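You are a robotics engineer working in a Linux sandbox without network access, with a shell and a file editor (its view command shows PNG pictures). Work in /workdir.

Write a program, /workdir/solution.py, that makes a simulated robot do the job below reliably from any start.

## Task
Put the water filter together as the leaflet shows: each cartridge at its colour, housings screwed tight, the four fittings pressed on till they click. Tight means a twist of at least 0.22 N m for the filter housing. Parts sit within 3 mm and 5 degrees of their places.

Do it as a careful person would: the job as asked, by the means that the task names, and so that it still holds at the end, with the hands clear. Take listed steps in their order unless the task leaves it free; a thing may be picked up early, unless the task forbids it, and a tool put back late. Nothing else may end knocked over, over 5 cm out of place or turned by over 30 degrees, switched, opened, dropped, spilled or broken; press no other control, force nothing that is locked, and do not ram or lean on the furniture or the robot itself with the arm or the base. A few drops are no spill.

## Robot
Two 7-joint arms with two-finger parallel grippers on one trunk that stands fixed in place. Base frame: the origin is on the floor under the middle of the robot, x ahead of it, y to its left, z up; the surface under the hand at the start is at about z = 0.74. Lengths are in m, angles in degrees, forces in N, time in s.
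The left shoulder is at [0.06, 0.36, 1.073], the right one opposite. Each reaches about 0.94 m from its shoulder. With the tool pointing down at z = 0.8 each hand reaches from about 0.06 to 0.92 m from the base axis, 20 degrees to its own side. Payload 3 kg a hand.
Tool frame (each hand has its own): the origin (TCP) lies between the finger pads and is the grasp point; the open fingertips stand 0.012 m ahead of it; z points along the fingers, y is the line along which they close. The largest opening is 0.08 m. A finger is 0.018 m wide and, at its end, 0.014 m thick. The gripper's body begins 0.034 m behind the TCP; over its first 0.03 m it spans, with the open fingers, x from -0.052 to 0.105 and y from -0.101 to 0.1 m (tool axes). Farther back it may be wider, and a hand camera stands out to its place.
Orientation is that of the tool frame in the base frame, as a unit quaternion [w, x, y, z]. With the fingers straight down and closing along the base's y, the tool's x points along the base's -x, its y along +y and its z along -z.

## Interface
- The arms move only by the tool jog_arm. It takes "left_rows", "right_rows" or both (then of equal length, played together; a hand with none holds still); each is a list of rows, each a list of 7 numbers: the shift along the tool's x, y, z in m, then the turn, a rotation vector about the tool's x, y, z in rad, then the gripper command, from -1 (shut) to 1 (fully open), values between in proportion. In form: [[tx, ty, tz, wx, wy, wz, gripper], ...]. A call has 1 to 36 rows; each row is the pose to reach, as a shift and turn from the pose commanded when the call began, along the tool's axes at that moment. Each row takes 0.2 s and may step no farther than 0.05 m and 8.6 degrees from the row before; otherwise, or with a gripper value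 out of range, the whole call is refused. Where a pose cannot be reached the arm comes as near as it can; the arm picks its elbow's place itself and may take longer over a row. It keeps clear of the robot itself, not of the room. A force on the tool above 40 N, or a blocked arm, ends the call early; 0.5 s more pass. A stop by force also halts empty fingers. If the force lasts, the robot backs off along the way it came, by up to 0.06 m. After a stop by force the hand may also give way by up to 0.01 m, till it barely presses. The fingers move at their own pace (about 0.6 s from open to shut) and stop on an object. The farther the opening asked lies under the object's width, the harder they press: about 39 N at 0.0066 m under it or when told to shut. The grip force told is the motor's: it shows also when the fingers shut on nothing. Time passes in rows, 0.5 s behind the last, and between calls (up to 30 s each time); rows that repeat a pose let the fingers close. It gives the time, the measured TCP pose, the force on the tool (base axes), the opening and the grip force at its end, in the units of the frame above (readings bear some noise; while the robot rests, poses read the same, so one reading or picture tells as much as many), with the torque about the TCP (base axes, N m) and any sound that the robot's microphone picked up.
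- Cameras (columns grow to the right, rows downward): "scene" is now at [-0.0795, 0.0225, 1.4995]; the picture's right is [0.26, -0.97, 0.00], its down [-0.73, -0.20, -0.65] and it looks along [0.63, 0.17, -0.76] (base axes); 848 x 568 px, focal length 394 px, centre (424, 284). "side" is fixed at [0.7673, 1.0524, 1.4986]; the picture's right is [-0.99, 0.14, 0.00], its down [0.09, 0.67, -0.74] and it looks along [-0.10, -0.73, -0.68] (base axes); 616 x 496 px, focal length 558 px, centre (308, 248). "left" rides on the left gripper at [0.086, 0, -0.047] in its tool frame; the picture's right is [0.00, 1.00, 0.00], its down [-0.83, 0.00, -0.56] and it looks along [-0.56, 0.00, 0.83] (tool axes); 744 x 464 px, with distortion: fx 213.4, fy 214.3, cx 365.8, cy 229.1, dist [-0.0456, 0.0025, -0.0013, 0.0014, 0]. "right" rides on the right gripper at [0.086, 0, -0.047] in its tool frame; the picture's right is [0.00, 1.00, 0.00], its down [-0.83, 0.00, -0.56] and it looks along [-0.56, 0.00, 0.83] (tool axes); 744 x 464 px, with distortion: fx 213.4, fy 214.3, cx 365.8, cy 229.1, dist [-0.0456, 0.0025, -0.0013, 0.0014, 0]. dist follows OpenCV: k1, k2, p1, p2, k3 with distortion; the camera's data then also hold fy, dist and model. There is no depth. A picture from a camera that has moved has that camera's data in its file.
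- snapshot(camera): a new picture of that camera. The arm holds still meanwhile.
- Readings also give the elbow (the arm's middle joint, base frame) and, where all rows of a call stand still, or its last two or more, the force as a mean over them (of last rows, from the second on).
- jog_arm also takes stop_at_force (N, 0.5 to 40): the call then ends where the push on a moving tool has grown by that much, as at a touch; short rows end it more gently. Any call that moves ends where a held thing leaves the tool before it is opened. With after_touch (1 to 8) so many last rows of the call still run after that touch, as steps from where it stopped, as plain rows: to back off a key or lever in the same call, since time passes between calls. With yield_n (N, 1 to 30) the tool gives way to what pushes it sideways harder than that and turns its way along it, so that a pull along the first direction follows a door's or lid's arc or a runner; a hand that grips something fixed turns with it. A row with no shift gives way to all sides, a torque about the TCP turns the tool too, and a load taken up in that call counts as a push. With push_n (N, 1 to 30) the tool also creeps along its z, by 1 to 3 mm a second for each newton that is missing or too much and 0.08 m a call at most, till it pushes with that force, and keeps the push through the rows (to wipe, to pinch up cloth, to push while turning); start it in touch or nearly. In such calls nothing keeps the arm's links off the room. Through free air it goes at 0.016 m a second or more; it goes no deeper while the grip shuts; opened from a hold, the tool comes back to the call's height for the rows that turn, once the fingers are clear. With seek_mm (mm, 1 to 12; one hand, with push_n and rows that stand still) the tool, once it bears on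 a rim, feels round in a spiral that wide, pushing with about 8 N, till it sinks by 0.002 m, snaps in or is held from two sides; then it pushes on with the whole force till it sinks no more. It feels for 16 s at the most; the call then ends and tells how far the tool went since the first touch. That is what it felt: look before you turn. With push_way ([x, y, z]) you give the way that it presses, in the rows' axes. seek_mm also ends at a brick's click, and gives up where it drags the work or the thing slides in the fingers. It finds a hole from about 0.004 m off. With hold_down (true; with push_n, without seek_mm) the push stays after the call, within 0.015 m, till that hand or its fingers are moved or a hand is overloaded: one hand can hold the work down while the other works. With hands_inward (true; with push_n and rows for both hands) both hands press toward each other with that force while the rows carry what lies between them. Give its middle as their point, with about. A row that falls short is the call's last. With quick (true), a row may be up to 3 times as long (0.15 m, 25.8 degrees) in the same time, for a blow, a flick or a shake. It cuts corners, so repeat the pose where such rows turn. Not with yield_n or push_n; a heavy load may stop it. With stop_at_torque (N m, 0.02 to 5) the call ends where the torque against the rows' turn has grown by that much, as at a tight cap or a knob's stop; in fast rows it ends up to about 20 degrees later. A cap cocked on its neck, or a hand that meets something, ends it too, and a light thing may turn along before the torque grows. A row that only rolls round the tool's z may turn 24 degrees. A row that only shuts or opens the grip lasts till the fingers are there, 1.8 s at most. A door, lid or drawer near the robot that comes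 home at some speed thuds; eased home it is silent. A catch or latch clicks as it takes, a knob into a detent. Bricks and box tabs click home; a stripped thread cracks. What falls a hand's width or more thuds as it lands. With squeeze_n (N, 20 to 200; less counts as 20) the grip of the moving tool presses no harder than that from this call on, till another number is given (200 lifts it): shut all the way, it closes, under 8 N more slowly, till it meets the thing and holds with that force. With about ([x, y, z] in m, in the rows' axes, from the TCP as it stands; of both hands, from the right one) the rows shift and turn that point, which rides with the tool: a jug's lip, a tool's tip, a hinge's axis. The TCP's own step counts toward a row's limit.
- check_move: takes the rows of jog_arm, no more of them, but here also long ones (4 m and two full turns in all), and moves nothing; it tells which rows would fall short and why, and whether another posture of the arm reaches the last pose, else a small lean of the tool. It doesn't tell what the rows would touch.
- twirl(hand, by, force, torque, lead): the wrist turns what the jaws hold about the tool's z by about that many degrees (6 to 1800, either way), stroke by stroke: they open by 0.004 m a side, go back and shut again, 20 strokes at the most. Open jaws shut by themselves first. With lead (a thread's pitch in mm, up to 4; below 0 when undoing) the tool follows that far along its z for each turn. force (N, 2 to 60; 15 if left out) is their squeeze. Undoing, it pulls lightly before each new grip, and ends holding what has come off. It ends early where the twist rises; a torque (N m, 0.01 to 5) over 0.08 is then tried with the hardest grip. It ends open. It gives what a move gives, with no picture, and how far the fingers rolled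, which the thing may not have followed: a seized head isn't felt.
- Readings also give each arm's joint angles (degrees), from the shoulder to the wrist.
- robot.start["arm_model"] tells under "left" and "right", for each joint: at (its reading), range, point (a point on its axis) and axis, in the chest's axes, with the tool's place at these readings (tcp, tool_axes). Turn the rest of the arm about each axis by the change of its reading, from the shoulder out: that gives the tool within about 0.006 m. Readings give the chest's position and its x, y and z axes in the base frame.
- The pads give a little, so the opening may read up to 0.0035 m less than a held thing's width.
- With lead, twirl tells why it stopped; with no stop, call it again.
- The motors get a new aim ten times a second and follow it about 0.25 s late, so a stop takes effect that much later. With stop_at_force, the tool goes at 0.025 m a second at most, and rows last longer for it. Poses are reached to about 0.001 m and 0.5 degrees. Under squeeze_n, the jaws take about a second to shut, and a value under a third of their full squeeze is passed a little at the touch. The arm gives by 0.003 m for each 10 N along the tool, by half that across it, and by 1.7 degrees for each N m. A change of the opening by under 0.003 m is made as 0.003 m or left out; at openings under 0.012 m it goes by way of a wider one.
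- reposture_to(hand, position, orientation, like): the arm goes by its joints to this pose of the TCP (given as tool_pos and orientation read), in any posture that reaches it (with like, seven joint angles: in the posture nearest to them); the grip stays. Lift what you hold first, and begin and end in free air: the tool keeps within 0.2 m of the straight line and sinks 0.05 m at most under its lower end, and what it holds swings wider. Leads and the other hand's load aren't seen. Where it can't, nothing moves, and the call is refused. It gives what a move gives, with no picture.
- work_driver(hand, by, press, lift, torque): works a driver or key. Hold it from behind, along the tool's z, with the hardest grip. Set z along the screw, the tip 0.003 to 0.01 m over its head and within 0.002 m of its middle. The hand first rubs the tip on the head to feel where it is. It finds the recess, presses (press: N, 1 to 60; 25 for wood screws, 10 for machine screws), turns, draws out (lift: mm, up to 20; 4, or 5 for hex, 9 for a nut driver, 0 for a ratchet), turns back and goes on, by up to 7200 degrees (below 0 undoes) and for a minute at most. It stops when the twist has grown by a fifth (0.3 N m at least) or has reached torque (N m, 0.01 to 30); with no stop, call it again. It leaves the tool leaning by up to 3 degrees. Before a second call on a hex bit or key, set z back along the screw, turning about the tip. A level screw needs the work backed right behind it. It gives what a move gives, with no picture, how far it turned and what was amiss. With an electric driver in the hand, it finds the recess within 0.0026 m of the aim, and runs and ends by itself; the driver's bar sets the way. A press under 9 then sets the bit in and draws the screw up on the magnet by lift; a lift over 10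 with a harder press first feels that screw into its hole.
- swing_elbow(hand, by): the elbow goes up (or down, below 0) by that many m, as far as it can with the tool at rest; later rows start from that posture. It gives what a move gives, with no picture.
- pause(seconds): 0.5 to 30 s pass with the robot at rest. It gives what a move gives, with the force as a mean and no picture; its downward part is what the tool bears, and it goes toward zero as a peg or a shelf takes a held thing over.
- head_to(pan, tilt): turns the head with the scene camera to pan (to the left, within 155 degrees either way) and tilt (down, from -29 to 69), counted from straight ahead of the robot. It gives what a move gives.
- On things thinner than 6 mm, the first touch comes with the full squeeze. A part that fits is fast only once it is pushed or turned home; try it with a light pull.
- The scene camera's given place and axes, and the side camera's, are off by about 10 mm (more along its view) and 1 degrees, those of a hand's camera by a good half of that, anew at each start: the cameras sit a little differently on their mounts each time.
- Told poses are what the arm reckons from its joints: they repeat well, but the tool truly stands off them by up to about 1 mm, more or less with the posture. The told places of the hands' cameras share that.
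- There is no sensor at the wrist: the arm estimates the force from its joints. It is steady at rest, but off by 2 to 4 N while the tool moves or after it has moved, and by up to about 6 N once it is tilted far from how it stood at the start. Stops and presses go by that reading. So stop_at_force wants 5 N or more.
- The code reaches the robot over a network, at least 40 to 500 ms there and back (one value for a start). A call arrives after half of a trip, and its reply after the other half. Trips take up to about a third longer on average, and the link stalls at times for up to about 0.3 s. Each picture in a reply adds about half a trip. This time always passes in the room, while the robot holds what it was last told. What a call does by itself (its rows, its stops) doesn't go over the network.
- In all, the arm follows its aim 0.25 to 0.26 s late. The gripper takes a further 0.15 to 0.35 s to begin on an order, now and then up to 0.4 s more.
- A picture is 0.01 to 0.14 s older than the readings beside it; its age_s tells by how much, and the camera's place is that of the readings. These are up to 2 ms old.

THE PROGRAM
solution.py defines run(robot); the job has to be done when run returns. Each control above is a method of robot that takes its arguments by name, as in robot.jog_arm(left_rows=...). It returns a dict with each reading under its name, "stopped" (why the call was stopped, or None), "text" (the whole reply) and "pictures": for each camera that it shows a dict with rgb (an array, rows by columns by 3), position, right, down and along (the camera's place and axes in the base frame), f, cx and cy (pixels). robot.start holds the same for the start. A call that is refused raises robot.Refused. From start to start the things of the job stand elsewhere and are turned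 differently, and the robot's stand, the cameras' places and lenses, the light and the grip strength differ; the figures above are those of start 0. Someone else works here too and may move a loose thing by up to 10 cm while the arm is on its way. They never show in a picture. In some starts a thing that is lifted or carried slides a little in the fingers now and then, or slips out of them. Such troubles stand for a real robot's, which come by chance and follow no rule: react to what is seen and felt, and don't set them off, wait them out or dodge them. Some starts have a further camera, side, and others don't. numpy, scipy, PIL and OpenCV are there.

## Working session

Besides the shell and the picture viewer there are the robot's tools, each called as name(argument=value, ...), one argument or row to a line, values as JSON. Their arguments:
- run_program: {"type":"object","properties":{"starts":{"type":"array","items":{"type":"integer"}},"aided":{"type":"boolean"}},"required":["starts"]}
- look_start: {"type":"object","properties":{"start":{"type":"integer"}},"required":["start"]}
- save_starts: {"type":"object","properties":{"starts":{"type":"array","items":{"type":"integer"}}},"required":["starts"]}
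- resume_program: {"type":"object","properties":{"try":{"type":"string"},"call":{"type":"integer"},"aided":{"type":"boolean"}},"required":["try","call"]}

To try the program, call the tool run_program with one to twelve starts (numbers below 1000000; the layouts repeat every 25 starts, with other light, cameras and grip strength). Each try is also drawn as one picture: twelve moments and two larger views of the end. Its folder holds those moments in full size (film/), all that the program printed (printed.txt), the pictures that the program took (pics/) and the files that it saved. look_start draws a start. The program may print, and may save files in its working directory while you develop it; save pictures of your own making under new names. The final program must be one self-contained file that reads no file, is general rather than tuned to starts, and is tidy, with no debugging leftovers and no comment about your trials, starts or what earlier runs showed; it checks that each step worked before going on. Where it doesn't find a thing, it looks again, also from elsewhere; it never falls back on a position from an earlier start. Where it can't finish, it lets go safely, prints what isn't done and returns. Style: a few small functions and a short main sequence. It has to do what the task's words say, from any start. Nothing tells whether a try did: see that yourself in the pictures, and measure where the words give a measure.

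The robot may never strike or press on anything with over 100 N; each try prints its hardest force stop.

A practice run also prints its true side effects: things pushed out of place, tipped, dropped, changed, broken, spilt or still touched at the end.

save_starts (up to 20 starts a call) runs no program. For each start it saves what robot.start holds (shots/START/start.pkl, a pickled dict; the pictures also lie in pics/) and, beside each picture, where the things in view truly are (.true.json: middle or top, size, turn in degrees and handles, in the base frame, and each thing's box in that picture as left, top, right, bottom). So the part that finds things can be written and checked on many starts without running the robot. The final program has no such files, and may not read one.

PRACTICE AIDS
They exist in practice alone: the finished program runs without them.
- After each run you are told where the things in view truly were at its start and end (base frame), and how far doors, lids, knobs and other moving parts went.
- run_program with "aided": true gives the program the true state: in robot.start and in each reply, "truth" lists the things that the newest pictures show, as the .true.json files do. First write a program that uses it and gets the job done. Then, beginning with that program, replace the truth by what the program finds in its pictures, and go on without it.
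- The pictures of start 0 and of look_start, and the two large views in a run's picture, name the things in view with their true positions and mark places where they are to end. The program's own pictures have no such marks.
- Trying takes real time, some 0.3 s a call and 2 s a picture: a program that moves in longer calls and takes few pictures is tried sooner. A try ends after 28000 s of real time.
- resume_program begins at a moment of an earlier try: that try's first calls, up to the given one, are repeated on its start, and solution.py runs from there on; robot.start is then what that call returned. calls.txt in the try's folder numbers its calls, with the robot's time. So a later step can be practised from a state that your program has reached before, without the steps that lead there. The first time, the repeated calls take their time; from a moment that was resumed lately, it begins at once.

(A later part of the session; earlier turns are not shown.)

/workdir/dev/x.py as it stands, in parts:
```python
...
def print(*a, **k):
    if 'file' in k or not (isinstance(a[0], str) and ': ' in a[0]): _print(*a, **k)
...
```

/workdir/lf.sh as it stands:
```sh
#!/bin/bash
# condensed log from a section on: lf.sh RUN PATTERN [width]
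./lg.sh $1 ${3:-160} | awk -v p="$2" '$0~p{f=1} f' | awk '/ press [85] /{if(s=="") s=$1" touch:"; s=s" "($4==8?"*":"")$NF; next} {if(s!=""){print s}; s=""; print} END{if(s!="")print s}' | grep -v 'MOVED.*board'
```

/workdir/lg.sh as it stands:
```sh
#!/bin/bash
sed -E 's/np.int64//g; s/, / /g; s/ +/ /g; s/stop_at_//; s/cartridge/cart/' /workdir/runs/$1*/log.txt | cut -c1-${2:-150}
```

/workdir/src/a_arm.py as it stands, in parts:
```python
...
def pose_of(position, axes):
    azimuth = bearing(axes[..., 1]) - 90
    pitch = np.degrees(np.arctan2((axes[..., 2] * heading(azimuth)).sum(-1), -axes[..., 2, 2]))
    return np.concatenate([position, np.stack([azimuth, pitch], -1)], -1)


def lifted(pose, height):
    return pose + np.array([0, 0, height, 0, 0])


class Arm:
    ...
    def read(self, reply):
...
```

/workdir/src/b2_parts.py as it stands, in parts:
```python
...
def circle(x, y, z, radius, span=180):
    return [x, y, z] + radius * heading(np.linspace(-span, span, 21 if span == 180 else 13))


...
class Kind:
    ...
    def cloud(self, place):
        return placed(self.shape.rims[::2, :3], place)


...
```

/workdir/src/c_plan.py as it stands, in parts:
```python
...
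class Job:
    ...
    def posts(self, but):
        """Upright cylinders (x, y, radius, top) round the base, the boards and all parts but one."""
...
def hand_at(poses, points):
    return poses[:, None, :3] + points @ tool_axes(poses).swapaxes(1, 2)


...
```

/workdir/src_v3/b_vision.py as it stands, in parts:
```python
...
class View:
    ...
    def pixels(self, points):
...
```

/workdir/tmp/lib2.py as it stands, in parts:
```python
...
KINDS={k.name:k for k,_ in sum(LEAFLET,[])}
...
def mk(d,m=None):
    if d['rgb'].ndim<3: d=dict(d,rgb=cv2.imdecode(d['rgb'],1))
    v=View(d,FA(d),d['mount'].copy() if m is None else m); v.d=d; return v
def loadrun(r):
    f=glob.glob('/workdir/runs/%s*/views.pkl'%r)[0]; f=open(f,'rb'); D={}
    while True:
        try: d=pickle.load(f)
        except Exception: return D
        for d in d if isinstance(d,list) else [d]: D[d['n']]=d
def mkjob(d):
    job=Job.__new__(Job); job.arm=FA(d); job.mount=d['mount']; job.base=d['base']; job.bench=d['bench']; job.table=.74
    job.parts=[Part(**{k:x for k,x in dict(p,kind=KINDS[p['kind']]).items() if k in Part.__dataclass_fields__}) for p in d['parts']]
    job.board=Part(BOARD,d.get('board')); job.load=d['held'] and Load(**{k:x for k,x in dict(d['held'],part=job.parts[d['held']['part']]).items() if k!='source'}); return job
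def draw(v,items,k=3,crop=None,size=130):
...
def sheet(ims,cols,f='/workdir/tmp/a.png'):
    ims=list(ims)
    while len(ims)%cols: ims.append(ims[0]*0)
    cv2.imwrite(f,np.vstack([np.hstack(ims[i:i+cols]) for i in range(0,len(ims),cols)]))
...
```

View /workdir/tmp/a.png

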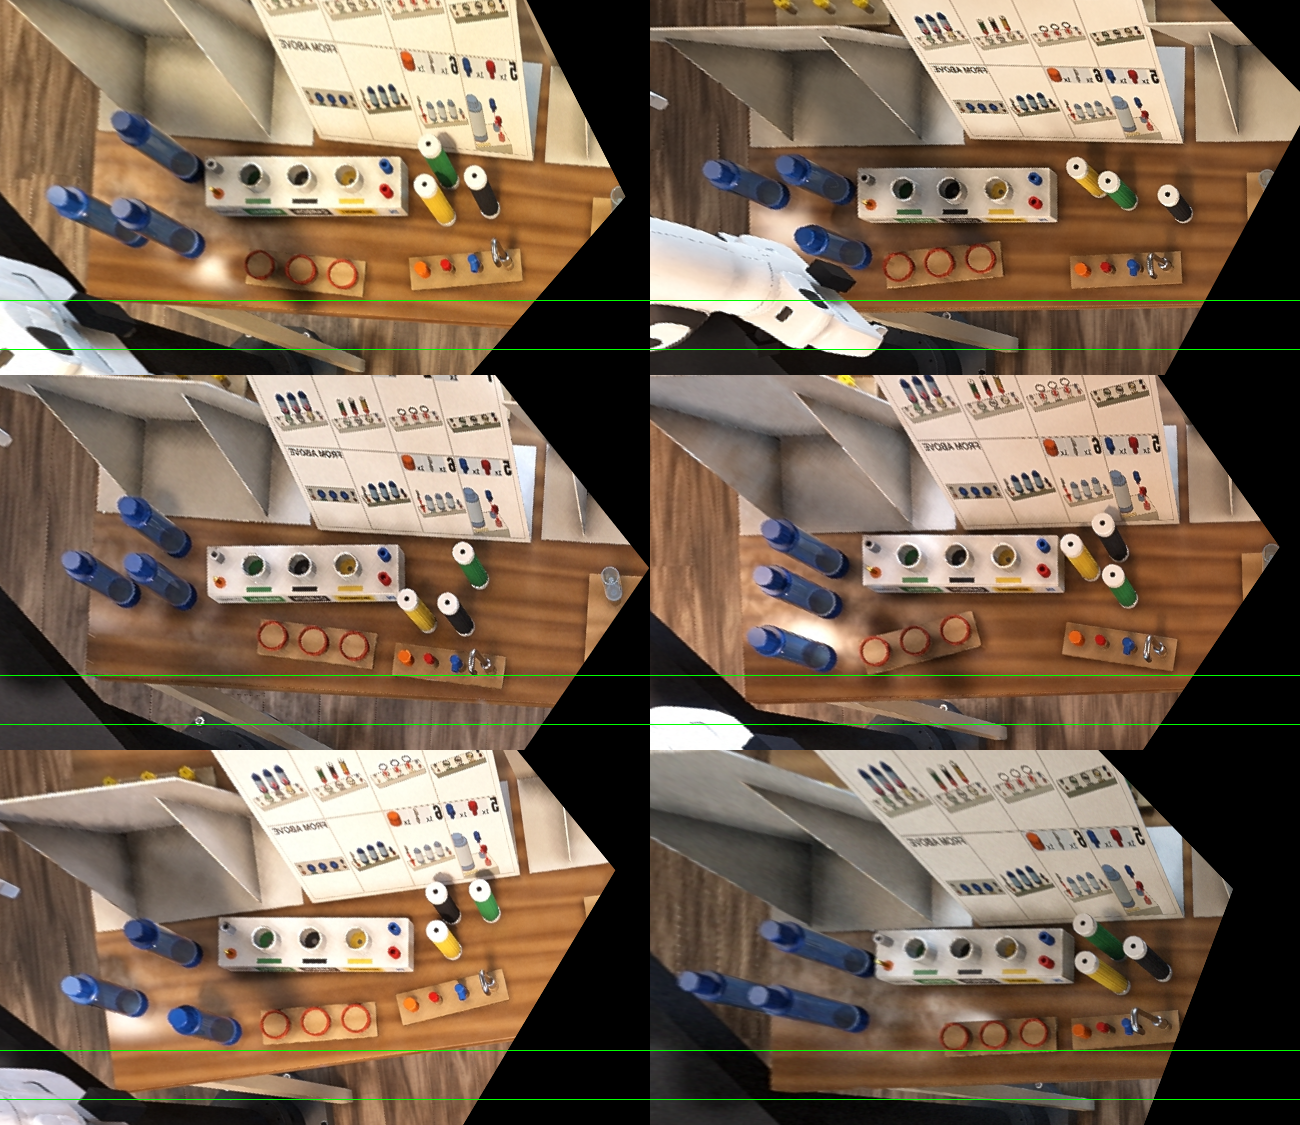

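```bash
cd /workdir && for d in runs/*/; do [ -f $d/log.txt ] && awk -v d=$(basename $d) '/=====/{p=$4" "$5} /taken/{c[p]++} /left the tool|has left|hand is empty/ && !/emulated/ && /TROUBLE|!!/{print d, p, substr($0,1,150)}' $d/log.txt; done | grep -v '!!' | cut -c1-130; echo; for d in runs/*/; do [ -f $d/log.txt ] && awk '/=====/{p=$4; if($5=="cartridge")p="cartridge"} /taken/{print p}' $d/log.txt; done | sort | uniq -c
```

```text
025_start0 housing [0.0,  310   543 TROUBLE stopped in row 5 (left hand): the held thing left the tool; the commanded pose is now 
025_start21 seal [0.088,   27    55 TROUBLE stopped in row 3 (left hand): the held thing left the tool; the commanded pose is now 
025_start21 housing [-0.088,  241   444 TROUBLE stopped in row 5 (left hand): the held thing left the tool; the commanded pose is 
025_start4 green cartridge  138   190 TROUBLE stopped in row 5 (left hand): the held thing left the tool; the commanded pose is no

    186 cartridge
    108 elbow
    165 housing
     69 knob
    165 seal
     59 spout
     58 stopper
```

```bash
cd /workdir && for d in runs/*/; do [ -f $d/log.txt ] && awk -v d=$(basename $d) '/=====/{p=$4" "$5} /taken/{t=$2} /!!/ && /held thing/{print d, p, "dt", $2-t, substr($0,1,170)}' $d/log.txt; done | sed -E 's/ +/ /g' | cut -c1-190
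```

```text
031_start21 seal [0.088, dt 3 60 122 !! {} the held thing left the tool; the comman [] [0.711, 0.332, 0.823] [-1.3, -0.6, -0.2] 0.0
032_start0 elbow [0.158, dt 2 1330 2344 !! {} the held thing left the tool; the comman [] [0.776, 0.565, 0.806] [-0.5, -0.6, -3.1] 0.0036
032_start0 spout [-0.162, dt 10 1384 2446 !! {} the held thing left the tool; the comman [] [0.453, 0.264, 0.852] [-3.8, -2.9, -1.1] 0.0283
032_start0 spout [-0.162, dt 19 1454 2717 !! {'stop_at_force': 8} the held thing left the tool; the comman [] [0.754, 0.553, 0.829] [-0.8, -0.7, -3.3] 0.0
032_start0 spout [-0.162, dt 193 1642 3047 !! {} the held thing left the tool; the comman [] [0.485, 0.152, 0.848] [-1.6, -1.1, -2.0] 0.0295
032_start14 housing [0.0, dt 17 507 843 !! {'stop_at_force': 8} the held thing left the tool; the comman [] [0.685, 0.296, 0.862] [0.8, -0.2, 1.5] 0.0
032_start4 spout [-0.162, dt 29 612 1008 !! {} the held thing left the tool; the comman [] [0.513, 0.176, 0.882] [-0.3, 0.5, 0.3] 0.0184
037_start36 seal [0.088, dt 3 66 114 !! {} the held thing left the tool; the comman [] [0.64, 0.381, 0.804] [0.1, 1.5, -1.1] 0.0
037_start9 seal [-0.088, dt 67 34 67 !! {} the held thing left the tool; the comman [] [0.561, 0.378, 0.787] [-1.5, 1.2, -1.0] 0.0
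038_start27 spout [-0.162, dt 20 1204 1900 !! {'stop_at_force': 33} the held thing left the tool; the comman ['heard: snap'] [0.533, 0.172, 0.855] [-1.6, 1.8, 1.3] 0.0
038_start33 knob [-0.162, dt 3 2279 3056 !! {} the held thing left the tool; the comman [] [0.582, 0.35, 0.795] [0.1, -0.3, 2.3] 0.0
038_start35 elbow [0.158, dt 1 736 1187 !! {} the held thing left the tool; the comman [] [0.744, 0.584, 0.813] [1.8, 1.2, -0.4] 0.0
038_start37 seal [0.088, dt 1 96 157 !! {} the held thing left the tool; the comman [] [0.524, 0.342, 0.79] [0.1, 0.2, 0.3] 0.0
044_start54 housing [0.088, dt 2 295 518 !! {} the held thing left the tool; the comman [] [0.496, 0.091, 0.866] [1.1, -0.1, -0.2] 0.0446
044_start54 housing [0.0, dt 1 391 695 !! {} the held thing left the tool; the comman [] [0.4, 0.006, 0.862] [1.9, -0.1, -0.5] 0.045
044_start64 seal [0.088, dt 3 62 110 !! {} the held thing left the tool; the comman [] [0.756, 0.369, 0.809] [0.6, 1.4, 0.0] 0.0
044_start64 elbow [0.158, dt 4 514 884 !! {} the held thing left the tool; the comman [] [0.697, 0.482, 0.794] [2.2, 2.2, -0.2] 0.0
044_start66 seal [0.088, dt 3 66 112 !! {} the held thing left the tool; the comman [] [0.689, 0.367, 0.813] [-0.4, 1.3, 0.2] 0.0
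044_start71 green cartridge dt 5 173 275 !! {} the held thing left the tool; the comman [] [0.779, 0.452, 0.867] [-3.7, -3.6, 1.3] 0.0
050_start77 green cartridge dt 7 289 545 !! {} the held thing left the tool; the comman [] [0.589, 0.384, 0.872] [-0.3, -2.2, -2.5] 0.0
050_start78 yellow cartridge dt 2 123 209 !! {} the held thing left the tool; the comman [] [0.825, 0.505, 0.857] [-0.2, 0.6, -0.3] 0.027
050_start78 elbow [0.158, dt 7 1180 2316 !! {} the held thing left the tool; the comman [] [0.614, 0.448, 0.793] [-0.2, 0.0, 0.3] 0.0
050_start82 elbow [0.158, dt 6 722 1263 !! {} the held thing left the tool; the comman [] [0.713, 0.507, 0.799] [-0.3, 1.0, 0.2] 0.0
050_start83 green cartridge dt 6 175 304 !! {} the held thing left the tool; the comman [] [0.662, 0.373, 0.893] [0.5, 0.1, 0.5] 0.0
```

```bash
cd /workdir && for r in 044_start54 032_start14 025_start0 025_start21; do echo "--- $r"; ./lg.sh $r 150 | awk '/=====/{h=($0~/housing/)} h' | grep -B3 -A6 "TROUBLE.*held" | grep -v "base ok" | cut -c1-140 | head -34; done
```

```text
--- 044_start54
 289 507 sight housing ok [0.4957 0.0911 0.7400 0 0 0] [0.44] err [-0.3 0.1 0.0] tilt 0
 294 516 taken 0.0547 0.0547 dz 0.1
 295 518 !! {} the held thing left the tool; the comman [] [0.496 0.091 0.866] [1.1 -0.1 -0.2] 0.0446
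 295 518 TROUBLE <run_path>.Trouble: stopped in row 3 (left hand): the held thing left 
 300 525 HUNT housing
 312 546 sight housing ok [0.4954 0.0912 0.7400 0 0 0] [0.34 0.2 0.31] err [-0.6 0.2 0.0] tilt 0
 312 546 found [0.4954 0.0912 0.7400 0 0 0] 2s
 312 546 plan [0.0 10.0 0.0 0.0 0.083 0.054] pick [-70.0 10.0] False 0s
 315 551 sight housing ok [0.4956 0.0913 0.7400 0 0 0] [0.34] err [-0.4 0.3 0.0] tilt 0
--
 385 684 sight housing ok [0.3994 0.0053 0.7400 0 0 0] [0.49] err [-0.6 0.3 0.0] tilt 0
 390 694 taken 0.0551 0.0551 dz 0.3
 391 695 !! {} the held thing left the tool; the comman [] [0.4 0.006 0.862] [1.9 -0.1 -0.5] 0.045
 391 695 TROUBLE <run_path>.Trouble: stopped in row 3 (left hand): the held thing left 
 396 703 MOVED filter housing [0.391 0.008 0.794] -132.0 0 from [0.4 0.005 0.794]
 396 703 HUNT housing
 408 723 sight housing ok [0.3909 0.0083 0.7400 0 0 0] [0.4 0.18 0.35] err [-0.1 0.3 0.0] tilt 0
 408 723 found [0.3909 0.0083 0.7400 0 0 0] 2s
 408 723 plan [0.0 0.0 0.0 0.0 0.079 0.054] pick [-60.0 0.0] False 0s
--- 032_start14
 504 837 load ok ([0.31] 'err [1.6 0.1 -0.3] tilt 1') 0.0541 
 507 843 !! {'force': 8} the held thing left the tool; the comman [] [0.685 0.296 0.862] [0.8 -0.2 1.5] 0.0
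 507 843 TROUBLE <run_path>.Trouble: stopped in row 6 (left hand): the held thing left 
 509 846 HUNT housing
 512 849 MOVED filter base [0.692 0.25 0.765] -139.0 0 from [0.683 0.292 0.765]
 512 849 MOVED housing seal [0.695 0.252 0.776] -176.0 0 from [0.687 0.295 0.776]
 512 849 MOVED sediment cart [0.762 0.311 0.819] -141.0 1 from [0.751 0.356 0.819]
 512 849 MOVED housing seal [0.763 0.31 0.776] 176.0 0 from [0.751 0.356 0.776]
 512 849 MOVED carbon cart [0.694 0.252 0.82] -140.0 2 from [0.692 0.294 0.821]
--- 025_start0
 305 534 sight housing True [0.5206 0.0772 0.74 0. 0. 0. ] sup 0.47 err [ 0.6 -0.8 0. ] yaw - tilt 0
 309 542 taken 0.0542 [0.0003 0. 0.088 ]
 310 543 jog_arm {} the held thing left the tool; the commanded pose ['heard: thud'] [0.5211 0.0771 0.9822] [-1.5 -2.2 -0.3] 0.0
 310 543 TROUBLE stopped in row 5 (left hand): the held thing left the tool; the commanded pose is now the measured one
--- 025_start21
 236 433 sight housing True [0.4355 0.0467 0.74 0. 0. 0. ] sup 0.43 err [ 0.5 -0.3 0. ] yaw - tilt 0
 240 442 taken 0.0545 [0.0003 0. 0.0877]
 241 444 jog_arm {} the held thing left the tool; the commanded pose [] [0.4351 0.0468 0.9723] [0.6 -0.9 -1.6] 0.0431
 241 444 TROUBLE stopped in row 5 (left hand): the held thing left the tool; the commanded pose is now the measured one
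 243 446 jog_arm {} ['heard: thud'] [0.4351 0.0466 0.9724] [0.5 -0.7 -1.3] 0.0549
 245 447 MOVED filter housing [0.215 -0.535 0.028] 164.0 91 from [0.271 -0.353 0.137]
 245 447 ===== housing [0.0 0 0.004 0]
 245 447 plan [0. 0. 0. 0. 0.088 0.0543] -30 None -100
 247 450 sight housing True [0.5128 0.0899 0.74 0. 0. 0. ] sup 0.29 err [ 0.8 -0.1 0. ] yaw - tilt 0
 249 452 sight housing True [0.5127 0.0904 0.74 0. 0. 0. ] sup 0.38 err [0.7 0.4 0. ] yaw - tilt 0
```

```bash
cd /workdir && ./lf.sh 050_start86 "===== stopper" 150 | awk '/===== elbow/{exit} {print}' | grep -v "base ok" | head -60; ./lf.sh 050_start79 "===== spout" 150 | grep -v "base ok" | grep -v "spout False" | head -70
```

```text
 650 1057 ===== stopper [0.158 0.0237 0 0] [19.0 21.0 14.0]
 650 1057 plan [0.0 30.0 0.0 0.0 0.03 0.016 0.0 0.0] pick [-20.0 30.0] False 2s
 653 1063 sight stopper ok [0.7191 0.5485 0.7485 0 0 0] [0.5] err [0.1 -0.5 -0.0] tilt 0
 655 1064 sight stopper ok [0.7171 0.5492 0.7485 0 0 0] [0.6] err [-1.9 0.2 -0.0] tilt 0
 660 1072 taken 0.0165 0.0165 dz -0.3
 663 1078 DROPPED at [0.672 0.483 0.798]
 663 1078 TROUBLE <run_path>.Trouble: emulated: left the tool
 669 1086 MOVED drain stopper [0.737 0.477 0.749] -170.0 90 from [0.719 0.549 0.762]
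 669 1086 HUNT stopper
 682 1104 sight stopper ok [0.7340 0.4907 0.7485 280 89 16] [0.62 0.66 0.54] err [-0.6 0.4 -0.5] tilt 90
 682 1104 found [0.7340 0.4907 0.7485 280 89 16] 3s
 682 1104 NUDGE [0.763 0.474 0.758 -70.0 0.0] [-0.042 0.0] 21s
 688 1150 HUNT stopper
 692 1155 MOVED filter base [0.632 0.287 0.765] -128.0 0 from [0.641 0.29 0.765]
 692 1155 MOVED housing seal [0.635 0.29 0.776] -130.0 0 from [0.644 0.293 0.776]
 692 1155 MOVED sediment cart [0.69 0.359 0.819] -171.0 0 from [0.702 0.36 0.819]
 692 1155 MOVED housing seal [0.69 0.359 0.776] -71.0 0 from [0.701 0.36 0.776]
 692 1155 MOVED carbon cart [0.636 0.289 0.819] 127.0 1 from [0.644 0.292 0.819]
 692 1155 MOVED housing seal [0.581 0.221 0.776] -110.0 0 from [0.587 0.226 0.776]
 692 1155 MOVED mineral cart [0.581 0.221 0.819] -174.0 0 from [0.587 0.227 0.819]
 692 1155 MOVED filter housing [0.634 0.29 0.832] -14.0 0 from [0.643 0.293 0.832]
 692 1155 MOVED filter housing [0.58 0.221 0.832] 80.0 0 from [0.586 0.227 0.832]
 692 1155 MOVED filter housing [0.689 0.359 0.832] 97.0 0 from [0.701 0.36 0.832]
 692 1155 MOVED drain stopper [0.689 0.468 0.749] 21.0 90 from [0.737 0.477 0.749]
 702 1170 sight stopper ok [0.6840 0.4803 0.7485 288 84 33] [0.64 0.6 0.64] err [-0.1 -0.3 -0.5] tilt 90
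 702 1170 found [0.6840 0.4803 0.7485 288 84 33] 3s
 702 1170 plan [0.0 90.0 -0.008 0.0 0.026 0.016 0.0 3.0] pick [-69.0 0.0] [0.6043 0.4206 0.7646 90 -90 0] 17s
 705 1194 sight stopper ok [0.6833 0.4804 0.7485 288 84 33] [0.63] err [-0.8 -0.1 -0.5] tilt 90
 707 1195 sight stopper ok [0.6834 0.4797 0.7485 288 84 33] [0.55] err [-0.7 -0.9 -0.5] tilt 90
 709 1198 TROUBLE <run_path>.Trouble: the fingers met something
 715 1204 HUNT stopper
 727 1221 sight stopper ok [0.6839 0.4807 0.7469 288 73 28] [0.55 0.59 0.63] err [-0.4 0.3 0.7] tilt 90
 727 1221 found [0.6839 0.4807 0.7469 288 73 28] 4s
 727 1221 plan [0.0 90.0 -0.008 0.0 0.026 0.016 0.0 3.0] pick [-69.0 12.0] [0.6043 0.4206 0.7646 90 -90 0] 18s
 730 1246 sight stopper ok [0.6831 0.4810 0.7469 288 73 28] [0.51] err [-1.2 0.7 0.7] tilt 90
 732 1248 sight stopper ok [0.6833 0.4815 0.7469 288 73 28] [0.41] err [-0.9 1.1 0.7] tilt 90
 734 1250 TROUBLE <run_path>.Trouble: the fingers met something
 740 1257 HUNT stopper
 753 1275 sight stopper ok [0.6839 0.4800 0.7485 288 83 34] [0.62 0.69 0.62] err [0.0 -0.5 -0.5] tilt 90
 753 1275 found [0.6839 0.4800 0.7485 288 83 34] 3s
 753 1275 NUDGE [0.669 0.45 0.758 -70.0 0.0] [0.036 0.021] 17s
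 759 1321 HUNT stopper
 763 1326 MOVED drain stopper [0.728 0.484 0.749] -160.0 90 from [0.737 0.477 0.749]
 773 1340 sight stopper ok [0.7224 0.4962 0.7485 288 85 30] [0.6 0.6 0.66] err [-1.1 -0.5 -0.5] tilt 90
 773 1340 found [0.7224 0.4962 0.7485 288 85 30] 4s
 773 1340 plan [0.0 90.0 -0.008 0.0 0.026 0.016 0.0 3.0] pick [-70.0 0.0] [0.6043 0.4206 0.7646 90 -90 0] 18s
 776 1365 sight stopper ok [0.7221 0.4959 0.7485 288 85 30] [0.59] err [-1.4 -0.9 -0.5] tilt 90
 778 1366 sight stopper ok [0.7225 0.4953 0.7485 288 85 30] [0.59] err [-1.0 -1.4 -0.5] tilt 90
 780 1369 TROUBLE <run_path>.Trouble: the fingers met something
 786 1375 HUNT stopper
 798 1392 sight stopper ok [0.7223 0.4962 0.7485 288 85 30] [0.63 0.54 0.66] err [-1.2 -0.6 -0.5] tilt 90
 798 1392 found [0.7223 0.4962 0.7485 288 85 30] 4s
 798 1392 plan [0.0 90.0 -0.008 0.0 0.026 0.016 0.0 3.0] pick [-71.0 0.0] [0.6043 0.4206 0.7646 90 -90 0] 17s
 801 1416 sight stopper ok [0.7225 0.4956 0.7485 288 85 30] [0.6] err [-1.0 -1.1 -0.5] tilt 90
 803 1418 sight stopper ok [0.7229 0.4958 0.7485 288 85 30] [0.6] err [-0.6 -1.0 -0.5] tilt 90
 805 1420 TROUBLE <run_path>.Trouble: the fingers met something
 811 1427 HUNT stopper
 823 1444 sight stopper ok [0.7225 0.4967 0.7485 288 85 30] [0.55 0.57 0.67] err [-1.1 -0.1 -0.5] tilt 90
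 823 1444 found [0.7225 0.4967 0.7485 288 85 30] 4s
 823 1444 plan [0.0 90.0 -0.008 0.0 0.026 0.016 0.0 3.0] pick [-71.0 0.0] [0.6043 0.4206 0.7646 90 -90 0] 18s
 556 917 ===== spout [-0.162 -0.022 0 90] [25.0 35.0 27.0]
 556 917 plan [180.0 5.0 0.014 0.0 0.098 0.01 0.0 0.0] pick [-32.0 10.0] False swing 15 1s
 558 923 SHORT go travel [0.82 0.67 0.94 -32.32 9.9] for [0.82 0.68 0.95 -31.66 10.0] [-27.0 69.0 8.0 29.0 1.0 77.0 -57.0] row 18 (row 18: the arm is 
 560 924 MOVED tap knob [0.503 0.189 0.784] 134.0 0 from [0.503 0.189 0.811]
 560 924 sight board ok [0.7754 0.6071 0.7480 43 0 0] [0.78] 
 560 924 spout True False [0.8396 0.6665 0.7480 133 -4 -3] [0.32] err [0.1 0.9 -0.6] yaw 0.3 tilt 5
 562 926 sight board ok [0.7750 0.6074 0.7480 43 0 0] [0.73] 
 562 926 spout True False [0.8394 0.6666 0.7480 133 -4 -3] [0.34] err [-0.1 1.0 -0.6] yaw 0.3 tilt 5
 567 934 taken 0.0101 0.0101 dz -0.2
 571 942 DROPPED at [0.515 0.336 0.872]
 571 942 TROUBLE <run_path>.Trouble: emulated: left the tool
 576 948 MOVED spout [0.483 0.344 0.757] 131.0 94 from [0.826 0.679 0.801]
 576 948 HUNT spout
 579 951 sight board ok [0.7770 0.6059 0.7480 43 0 0] [0.83] 
 589 976 sight spout ok [0.5232 0.3855 0.7487 305 49 -76] [0.46 0.43 0.36] err [3.9 -1.7 -7.7] yaw -95.9 tilt 94
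 589 976 found [0.5232 0.3855 0.7487 305 49 -76] 15s
 589 976 plan [-90.0 90.0 -0.0 0.012 0.058 0.01 0.0 6.0] pick [-147.0 0.0] [0.4968 0.3622 0.7648 330 78 -45] swing 0 19s
 592 1001 sight spout ok [0.5214 0.3843 0.7487 313 49 -76] [0.42] err [2.0 -2.7 -5.6] yaw -88.4 tilt 94
 594 1002 sight spout ok [0.5207 0.3839 0.7487 302 49 -76] [0.42] err [1.4 -3.3 -8.5] yaw -98.8 tilt 94
 599 1011 taken 0.0095 0.0095 dz 0.2
 603 1015 sight board NO [0.7770 0.6059 0.7480 43 0 0] [0.0] 
 603 1015 load ok ([0.09] 'err [3.6 2.1 -8.2] yaw -96.7 tilt 94') 0.0095 
605 touch: *-1.3
 607 1022 HUNT spout
 611 1028 MOVED spout [0.486 0.303 0.761] 20.0 81 from [0.481 0.305 0.801]
 611 1028 sight board ok [0.7763 0.6056 0.7480 42 0 0] [0.69] 
 621 1054 sight spout ok [0.5059 0.3542 0.7433 314 62 -44] [0.41 0.17 0.36] err [2.4 -1.5 -7.7] yaw 24.2 tilt 81
 621 1054 found [0.5059 0.3542 0.7433 314 62 -44] 15s
 621 1054 NUDGE [0.457 0.27 0.78 -50.0 0.0] [0.0 0.042] 13s
 627 1099 HUNT spout
 631 1104 MOVED spout [0.487 0.336 0.757] 92.0 81 from [0.483 0.344 0.757]
 631 1104 sight board ok [0.7766 0.6058 0.7480 42 0 0] [0.69] 
 641 1130 sight spout ok [0.5071 0.3883 0.7454 319 64 -47] [0.48 0.5 0.52] err [1.5 -0.4 -3.2] yaw -43.0 tilt 81
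 641 1130 found [0.5071 0.3883 0.7454 319 64 -47] 15s
 641 1130 plan [-90.0 50.0 -0.0 0.008 0.058 0.01 0.0 3.0] pick [-127.0 -30.0] [0.5358 0.1577 0.7760 130 0 0] swing 0 18s
 644 1153 sight spout ok [0.5066 0.3871 0.7454 327 64 -47] [0.35] err [1.3 -1.3 -0.8] yaw -34.8 tilt 81
 646 1154 sight spout ok [0.5067 0.3875 0.7454 317 64 -47] [0.54] err [0.9 -1.2 -3.8] yaw -45.1 tilt 81
 651 1162 taken 0.0098 0.0098 dz -0.6
 657 1177 sight board NO [0.7766 0.6058 0.7480 42 0 0] [0.0] 
 657 1177 load SLID ([0.06] 'err [0.7 1.1 -1.0] yaw -6.9 tilt 2') 0.0098 [0.4431 0.2388 0.7672 130 -3 4]err [-1.2 0.4 -1.1] yaw -6.9 tilt 2
 660 1181 sight board NO [0.7766 0.6058 0.7480 42 0 0] [0.0] 
 660 1181 load ok ([0.18] 'err [-0.9 0.7 -0.9] yaw -7.2 tilt 3') 0.0098 
 660 1181 base SHIFTED [0.6334 0.2888 0.774 45.6139] [-0.02] err [0.6 -0.0 0.0] yaw -0.4 tilt 0
 662 1182 sight board NO [0.7766 0.6058 0.7480 42 0 0] [-0.03] 
 662 1182 load ok ([0.19] 'err [-0.8 0.7 -0.8] yaw -7.2 tilt 3') 0.0098 
 662 1182 base SHIFTED [0.6334 0.2888 0.774 45.6139] [-0.0] err [0.6 -0.0 0.0] yaw -0.4 tilt 0
 664 1185 sight board NO [0.7766 0.6058 0.7480 42 0 0] [0.0] 
 664 1185 load ok ([0.16] 'err [-0.6 0.6 -1.1] yaw -7.2 tilt 3') 0.0098 
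 664 1185 base SHIFTED [0.6334 0.2888 0.774 45.6139] [-0.0] err [0.6 -0.0 0.0] yaw -0.4 tilt 0
 666 1186 sight board NO [0.7766 0.6058 0.7480 42 0 0] [0.0] 
 666 1186 load ok ([0.18] 'err [-0.6 0.5 -1.0] yaw -7.2 tilt 3') 0.0098 
 666 1186 base SHIFTED [0.6334 0.2888 0.774 45.6139] [0.0] err [0.6 -0.0 0.0] yaw -0.4 tilt 0
 668 1188 sight board NO [0.7766 0.6058 0.7480 42 0 0] [0.0] 
 668 1188 load ok ([0.19] 'err [-1.1 0.1 -1.5] yaw -7.2 tilt 3') 0.0098 
 668 1188 base SHIFTED [0.6334 0.2888 0.774 45.6139] [-0.01] err [0.6 -0.0 0.0] yaw -0.4 tilt 0
 668 1188 TROUBLE <run_path>.Trouble: it does not come into line
 669 1190 SHORT go back_off [0.53 0.15 0.87 39.78 54.99] for [0.53 0.15 0.88 39.89 54.88] [90.0 62.0 -54.0 106.0 163.0 -33.0 -70.0] row 2 (row 2: join
675 touch: *3.8
 681 1216 MOVED spout [0.474 0.337 0.757] 138.0 94 from [0.483 0.344 0.757]
 681 1216 HUNT spout
 684 1219 sight board ok [0.7745 0.6059 0.7480 42 0 0] [0.67] 
 687 1236 UNTWIST [128.4 61.1 -113.7 171.1 62.2 65.1 -82.4]
 690 1246 now [-15.1 -28.1 1.7 139.5 1.0 68.3 -13.8] [0.45 0.45 1.12 0.114 0.229]
 697 1258 sight spout NO [0.3269 0.3433 0.7810 48 0 0] [-0.06 0.34 -0.11] err [-136.1 18.6 78.0] yaw 0.0 tilt 94
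 707 1275 sight spout ok [0.5074 0.3806 0.7459 302 48 -63] [0.39 0.41 0.47] err [1.0 -1.8 -2.4] yaw -105.9 tilt 94
 707 1275 found [0.5074 0.3806 0.7459 302 48 -63] 17s
 707 1275 plan [90.0 -110.0 -0.0 0.012 0.058 0.01 0.0 6.0] pick [36.0 -31.0] [0.4968 0.3622 0.7648 330 78 -45] swing 0 18s
 710 1298 sight spout ok [0.5089 0.3799 0.7459 300 48 -63] [0.43] err [2.3 -2.5 -3.0] yaw -107.9 tilt 94
 712 1299 sight spout ok [0.5094 0.3811 0.7459 303 48 -63] [0.34] err [3.1 -1.3 -2.0] yaw -104.5 tilt 94
 716 1306 TROUBLE <run_path>.Trouble: the grip missed
```

```bash
cd /workdir && cat > tmp/v.py <<'E'
exec(open('/workdir/tmp/lib2.py').read())
r=sys.argv[1]; D=loadrun(r); ims=[]
for n in map(int,sys.argv[2:]):
    n=min(D,key=lambda k:abs(k-n)); d=D[n]; v=mk(d); k=KINDS[d['part']]; p=d['load'] if d['load'] is not None else d['place']
    ims.append(draw(v,[],2,k.cloud(p).mean(0),210)); print(n,p,pose_of(*d['tool']),d['w'])
sheet(ims,3)
E
python tmp/v.py 050_start86 705 707 776 778 790 795; sed -n 778,783p runs/050_start86/calls.txt
```

```text
705 [  0.684    0.4803   0.7485 288.      83.8738  32.6371] [  0.6932   0.4558   0.8663 -68.6513  -0.0646] 0.03
707 [  0.684    0.4803   0.7485 288.      83.8738  32.6371] [  0.6928   0.4559   0.8016 -68.6512  -0.0946] 0.03
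776 [  0.7224   0.4962   0.7485 288.      84.8145  30.1081] [  0.7307   0.472    0.8663 -70.3033  -0.1319] 0.03
778 [  0.7224   0.4962   0.7485 288.      84.8145  30.1081] [  0.7315   0.471    0.8012 -70.6229   0.1987] 0.03
789 [  0.7224   0.4962   0.7485 288.      84.8145  30.1081] [  0.6998   0.5162   0.9999 -30.0177   0.2213] 0.0401
794 [  0.7224   0.4962   0.7485 288.      84.8145  30.1081] [   0.7024    0.5008    0.9196 -109.7905   -0.0381] 0.0401
778 1366.5 s snapshot
779 1367.6 s jog_arm
780 1368.9 s jog_arm
781 1369.9 s jog_arm
782 1371.4 s jog_arm
783 1372.6 s jog_arm
```

View /workdir/tmp/a.png

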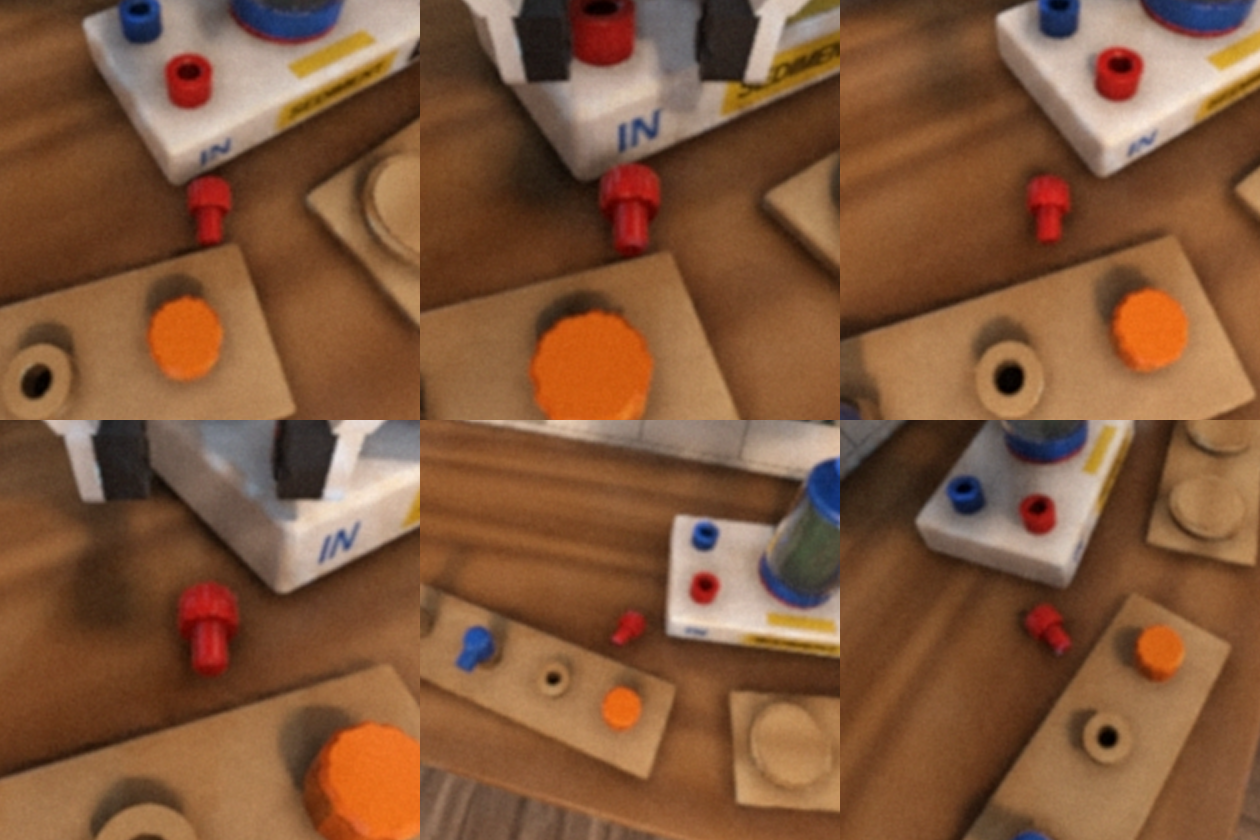

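```bash
cd /workdir && ./lf.sh 050_start81 "===== stopper" 150 | grep -E "MOVED (drain|inlet|tap k)|HUNT|sight (stopper|elbow|knob) (NO|ok.*\] \[[-0-9. ]{11,})|found|TROUBLE|=====" | head -50; ./lf.sh 050_start82 "===== elbow" 150 | grep -E "MOVED (drain|inlet|tap k)|HUNT|sight (stopper|elbow|knob) (NO|ok.*\] \[[-0-9. ]{11,})|found|TROUBLE|=====" | head -34; cat runs/0[345]*/log.txt | awk '/  plan /{gsub(/[\[\],]/," "); e=$9} /=====/{p=$4; if($5=="cartridge")p="cart"} /taken/{printf "%s %.1f\n", p, ($4-e)*1000}' | awk '{d=($2<0?-$2:$2); n[$1]++; if(d>1.0)a[$1]=a[$1]" "$2} END{for(k in n)print k,n[k],a[k]}' | cut -c1-250
```

```text
 566 1026 ===== stopper [0.158 0.0237 0 0] [29.0 33.0 82.0]
 582 1055 TROUBLE <run_path>.Trouble: emulated: left the tool
 588 1064 MOVED drain stopper [0.761 0.416 0.789] 134.0 0 from [0.704 0.466 0.784]
 588 1064 HUNT stopper
 605 1093 sight stopper NO [0.9499 0.7301 0.7911 56 -87 59] [0.17 0.0 0.54] err [196.2 324.9 -1.4] tilt 0
 618 1117 sight stopper NO [0.7715 0.4114 0.7671 320 67 80] [0.53 -0.08 -0.06] err [20.5 -13.0 -25.4] tilt 0
 628 1134 sight stopper NO [0.8079 0.3870 0.7504 152 -35 -66] [0.4 -0.0 0.0] err [35.4 -22.9 -35.1] tilt 0
 644 1166 sight stopper ok [0.9655 0.7627 0.7782 352 17 103] [0.5 0.49 0.0] err [217.4 344.5 -14.1] tilt 0
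 644 1166 found [0.9655 0.7627 0.7782 352 17 103] 13s
 644 1166 TROUBLE <run_path>.Trouble: the fingertips find no room
 649 1198 HUNT stopper
 665 1227 sight stopper ok [1.0022 0.7598 0.7703 168 -18 -74] [0.53 0.43 0.0] err [228.5 346.8 -15.5] tilt 0
 665 1227 found [1.0022 0.7598 0.7703 168 -18 -74] 5s
 665 1227 TROUBLE <run_path>.Trouble: the fingertips find no room
 670 1258 HUNT stopper
 683 1281 sight stopper ok [0.7611 0.4160 0.7732 0 0 0] [0.66 0.59 0.73] err [0.1 0.0 -2.3] tilt 0
 683 1281 found [0.7611 0.4160 0.7732 0 0 0] 3s
 722 1350 ===== elbow [0.158 -0.0223 0 90] [55.0 45.0 28.0]
 737 1388 TROUBLE <run_path>.Trouble: emulated: left the tool
 743 1398 MOVED inlet elbow [0.774 0.601 0.756] -59.0 90 from [0.795 0.619 0.766]
 743 1398 HUNT elbow
 756 1421 sight elbow ok [0.7928 0.6053 0.7570 130 44 -78] [0.44 0.51 0.48] err [0.5 0.2 0.0] yaw -81.2 tilt 90
 756 1421 found [0.7928 0.6053 0.7570 130 44 -78] 8s
 765 1469 TROUBLE <run_path>.Trouble: the fingers met something
 771 1479 HUNT elbow
 783 1502 sight elbow ok [0.7920 0.6046 0.7570 129 43 -79] [0.4 0.5 0.46] err [0.6 -0.4 -0.0] yaw -80.6 tilt 90
 783 1502 found [0.7920 0.6046 0.7570 129 43 -79] 8s
 791 1548 TROUBLE <run_path>.Trouble: the fingers met something
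 797 1558 HUNT elbow
 809 1580 sight elbow ok [0.7921 0.6040 0.7570 130 44 -78] [0.41 0.53 0.46] err [-0.2 -0.1 -0.0] yaw -80.9 tilt 90
 809 1580 found [0.7921 0.6040 0.7570 130 44 -78] 7s
 815 1625 HUNT elbow
 819 1632 MOVED inlet elbow [0.736 0.61 0.748] -40.0 90 from [0.774 0.601 0.756]
 828 1650 sight elbow ok [0.7522 0.6188 0.7490 147 66 -61] [0.43 0.56 0.52] err [0.0 -0.8 0.1] yaw -83.4 tilt 90
 828 1650 found [0.7522 0.6188 0.7490 147 66 -61] 7s
 847 1710 HUNT elbow
 851 1717 MOVED inlet elbow [0.455 0.27 0.766] -28.0 90 from [0.454 0.271 0.793]
 861 1736 sight elbow ok [0.4550 0.2598 0.7395 54 0 0] [0.44 0.26 0.48] err [3.2 -5.7 -8.5] yaw 172.4 tilt 90
 861 1736 found [0.4550 0.2598 0.7395 54 0 0] 8s
 870 1766 TROUBLE <run_path>.Trouble: the fingers met something
 876 1775 HUNT elbow
 888 1798 sight elbow ok [0.4673 0.2837 0.7650 155 80 -40] [0.46 0.47 0.38] err [0.3 -0.9 -1.1] yaw -91.2 tilt 90
 888 1798 found [0.4673 0.2837 0.7650 155 80 -40] 8s
 963 1961 ===== knob [-0.162 0.0238 0 0] [64.0 56.0 94.0]
 967 1969 MOVED inlet elbow [0.794 0.39 0.792] -132.0 0 from [0.792 0.388 0.82]
 983 1996 TROUBLE <run_path>.Trouble: emulated: left the tool
 989 2005 MOVED tap knob [0.549 0.18 0.785] 167.0 0 from [0.549 0.179 0.811]
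 989 2005 HUNT knob
1001 2024 sight knob ok [0.5432 0.1725 0.7859 64 -80 41] [0.53 0.25 0.33] err [-1.5 0.9 0.9] tilt 0
1001 2024 found [0.5432 0.1725 0.7859 64 -80 41] 3s
 661 1146 ===== elbow [0.158 -0.0223 0 90] [52.0 43.0 81.0]
 666 1173 MOVED drain stopper [0.77 0.405 0.788] -81.0 0 from [0.77 0.405 0.816]
 722 1263 TROUBLE <run_path>.Trouble: stopped in row 20 (left hand): the held thing left
 728 1270 MOVED inlet elbow [0.693 0.504 0.756] -102.0 90 from [0.706 0.546 0.766]
 728 1270 HUNT elbow
 741 1291 sight elbow ok [0.7122 0.5063 0.7569 250 -18 -88] [0.47 0.4 0.59] err [0.4 0.5 0.1] yaw 82.1 tilt 90
 741 1291 found [0.7122 0.5063 0.7569 250 -18 -88] 8s
 748 1331 TROUBLE <run_path>.Trouble: the fingers met something
 754 1338 HUNT elbow
 767 1359 sight elbow ok [0.7124 0.5071 0.7570 250 -17 -88] [0.4 0.44 0.58] err [0.7 0.2 0.1] yaw 81.8 tilt 90
 767 1359 found [0.7124 0.5071 0.7570 250 -17 -88] 8s
 774 1398 TROUBLE <run_path>.Trouble: the fingers met something
 780 1406 MOVED tap knob [0.665 0.515 0.758] -136.0 0 from [0.665 0.511 0.758]
 780 1406 HUNT elbow
 793 1427 sight elbow ok [0.7133 0.5090 0.7570 250 -18 -88] [0.42 0.45 0.59] err [0.6 0.4 0.1] yaw 82.6 tilt 90
 793 1427 found [0.7133 0.5090 0.7570 250 -18 -88] 8s
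 799 1472 HUNT elbow
 803 1476 MOVED tap knob [0.666 0.498 0.758] -149.0 0 from [0.665 0.511 0.758]
 803 1476 MOVED inlet elbow [0.717 0.488 0.748] -104.0 90 from [0.693 0.504 0.756]
 813 1493 sight elbow ok [0.7358 0.4892 0.7489 250 -23 -87] [0.47 0.62 0.55] err [0.0 0.5 0.4] yaw 84.3 tilt 90
 813 1493 found [0.7358 0.4892 0.7489 250 -23 -87] 8s
 831 1549 HUNT elbow
 835 1554 MOVED inlet elbow [0.625 0.42 0.766] -180.0 90 from [0.625 0.42 0.792]
 845 1572 sight elbow ok [0.6315 0.4021 0.7649 178 -90 -1] [0.49 0.57 0.51] err [0.7 0.0 -1.3] yaw 87.7 tilt 90
 845 1572 found [0.6315 0.4021 0.7649 178 -90 -1] 8s
 917 1717 ===== knob [-0.162 0.0238 0 0] [71.0 60.0 44.0]
 921 1725 MOVED inlet elbow [0.795 0.375 0.792] -142.0 0 from [0.796 0.373 0.82]
 921 1725 sight knob NO [0.6649 0.5109 0.7485 0 0 0] [0.04] err [-2.1 13.9 -0.0] tilt 0
 932 1743 TROUBLE <run_path>.Trouble: emulated: left the tool
 937 1750 MOVED tap knob [0.335 0.105 0.752] -144.0 88 from [0.666 0.498 0.758]
 937 1750 HUNT knob
 950 1769 sight knob ok [0.3402 0.0975 0.7522 136 -73 -53] [0.63 0.57 0.49] err [-0.4 0.1 0.2] tilt 88
 950 1769 found [0.3402 0.0975 0.7522 136 -73 -53] 4s
 969 1816 HUNT knob
stopper 53  1.3 -1.4
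spout 54  -1.5 -1.8 -1.8 -1.6 -2.0 -1.4 1.9
knob 64  2.2
elbow 103  -1.3 -1.4 -1.6 2.6 -1.1
cart 170  -1.3 -1.2 -1.1 -1.3 -1.3 -1.3 -1.3 -1.1 -1.3 -1.6 -1.6 -1.4 -1.3 -1.5 -1.1 -1.1 -1.6 -1.3 -1.3 -1.3 -1.3 -1.5 -1.2 -1.5 -1.5 -1.4 -1.3 -1.3 -1.5 -1.1 -1.5 -1.2 -1.1 -1.4 -1.2 -1.2 -1.3 -1.3 -1.1 -1.3 -1.4 -1.2 -1.8 -1.2 -2.0 -1.2 -2.3 -1.7 
seal 149 
housing 150  1.1 1.1 1.1 1.1 1.1 1.1 1.1 1.1 1.1 1.1
```

```bash
cd /workdir && ./lf.sh 050_start81 "===== elbow" 150 | grep -E "plan|!!|TROUBLE" | head -7; ./lf.sh 050_start82 "===== elbow" 150 | grep -E "plan|!!|TROUBLE" | head -9; cat > tmp/v2.py <<'E'
exec(open('/workdir/tmp/lib2.py').read())
ims=[]
for r,ns in (('050_start81',(759,761,787)),('050_start82',(744,746,772))):
  D=loadrun(r)
  for n in ns:
    n=min(D,key=lambda k:abs(k-n)); d=D[n]; v=mk(d); k=KINDS[d['part']]; p=d['place']; job=mkjob(d)
    im=draw(v,[],2,None)[::-1,::-1].copy(); part=[q for q in job.parts if q.kind is k][0]
    for x,y,rad,top in job.posts(part):
        if np.hypot(x-p[0],y-p[1])<.1: cv2.polylines(im,[(v.pixels(circle(x,y,top,rad))*2).astype(np.int32)],True,(0,255,0),1)
    pose=pose_of(*d['tool']); dz=.11 if pose[2]>.84 else .045
    for s in (1,-1):
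        q=hand_at(lifted(pose,-dz)[None],np.array([[a,s*b,.012] for a,b in ((-.009,d['w']/2),(.009,d['w']/2),(.009,d['w']/2+.014),(-.009,d['w']/2+.014))]))[0]
        cv2.polylines(im,[(v.pixels(q)*2).astype(np.int32)],True,(255,0,255),1)
    c=(v.pixels(k.cloud(p).mean(0))*2).astype(int)+210; im=np.pad(im,((210,210),(210,210),(0,0)))[c[1]-210:c[1]+210,c[0]-210:c[0]+210]; ims.append(im[::-1,::-1]); print(n,p,pose,d['w'])
sheet(ims,3)
E
python tmp/v2.py
```

```text
 722 1350 plan [-90.0 15.0 0.006 0.0 0.031 0.028 0.0 0.0] pick [55.0 15.0] [0.7679 0.5694 0.7480 -170 0 0] swing 0 15s
 737 1388 TROUBLE <run_path>.Trouble: emulated: left the tool
 756 1421 plan [90.0 50.0 0.005 -0.012 0.03 0.028 0.0 6.0] pick [-151.0 -40.0] [0.4683 0.2831 0.7649 150 78 -45] swing 0 40s
 765 1469 TROUBLE <run_path>.Trouble: the fingers met something
 783 1502 plan [90.0 50.0 0.005 -0.012 0.03 0.028 0.0 6.0] pick [-151.0 -40.0] [0.4683 0.2831 0.7649 150 78 -45] swing 0 40s
 791 1548 TROUBLE <run_path>.Trouble: the fingers met something
 828 1650 plan [270.0 -90.0 0.005 -0.012 0.03 0.028 0.0 6.0] pick [48.0 -0.0] [0.4683 0.2831 0.7649 150 78 -45] swing 0 40s
 661 1146 plan [-90.0 15.0 0.006 0.0 0.031 0.028 0.0 0.0] pick [42.0 15.0] [0.7002 0.5454 0.7480 0 0 0] swing 0 18s
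 708 1237 plan [90.0 20.0 0.006 0.0 0.031 0.028 0.0 0.0] pick [90.0 20.0] False swing 0 1s
 722 1263 !! {} the held thing left the tool; the comman [] [0.713 0.507 0.799] [-0.3 1.0 0.2] 0.0
 722 1263 TROUBLE <run_path>.Trouble: stopped in row 20 (left hand): the held thing left
 741 1291 plan [90.0 -110.0 0.005 0.012 0.03 0.028 0.0 6.0] pick [-12.0 -20.0] [0.3687 0.1413 0.7488 330 78 -45] swing 0 42s
 748 1331 TROUBLE <run_path>.Trouble: the fingers met something
 767 1359 plan [90.0 -110.0 0.005 0.012 0.03 0.028 0.0 6.0] pick [-11.0 -20.0] [0.3687 0.1413 0.7488 330 78 -45] swing 0 44s
 774 1398 TROUBLE <run_path>.Trouble: the fingers met something
 813 1493 plan [90.0 -90.0 0.005 0.012 0.03 0.028 0.0 6.0] pick [-15.0 -0.0] [0.6306 0.4026 0.7648 180 -90 0] swing 0 40s
760 [  0.7928   0.6053   0.757  129.8341  44.1693 -78.416 ] [   0.7633    0.5962    0.8778 -150.4377  -40.4593] 0.042
760 [  0.7928   0.6053   0.757  129.8341  44.1693 -78.416 ] [   0.7633    0.5962    0.8778 -150.4377  -40.4593] 0.042
787 [  0.792    0.6046   0.757  129.4045  43.4129 -78.8373] [   0.7627    0.596     0.8777 -151.307   -40.5015] 0.042
744 [  0.7122   0.5063   0.7569 250.1064 -17.9681 -88.1881] [  0.6816   0.5061   0.8783 -11.4626 -20.2864] 0.0419
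746 [  0.7122   0.5063   0.7569 250.1064 -17.9681 -88.1881] [  0.6815   0.5063   0.8125 -11.4626 -20.2864] 0.0419
772 [  0.7124   0.5071   0.757  249.7512 -17.4975 -88.2827] [  0.6821   0.5065   0.8132 -11.0802 -19.9128] 0.0419
```

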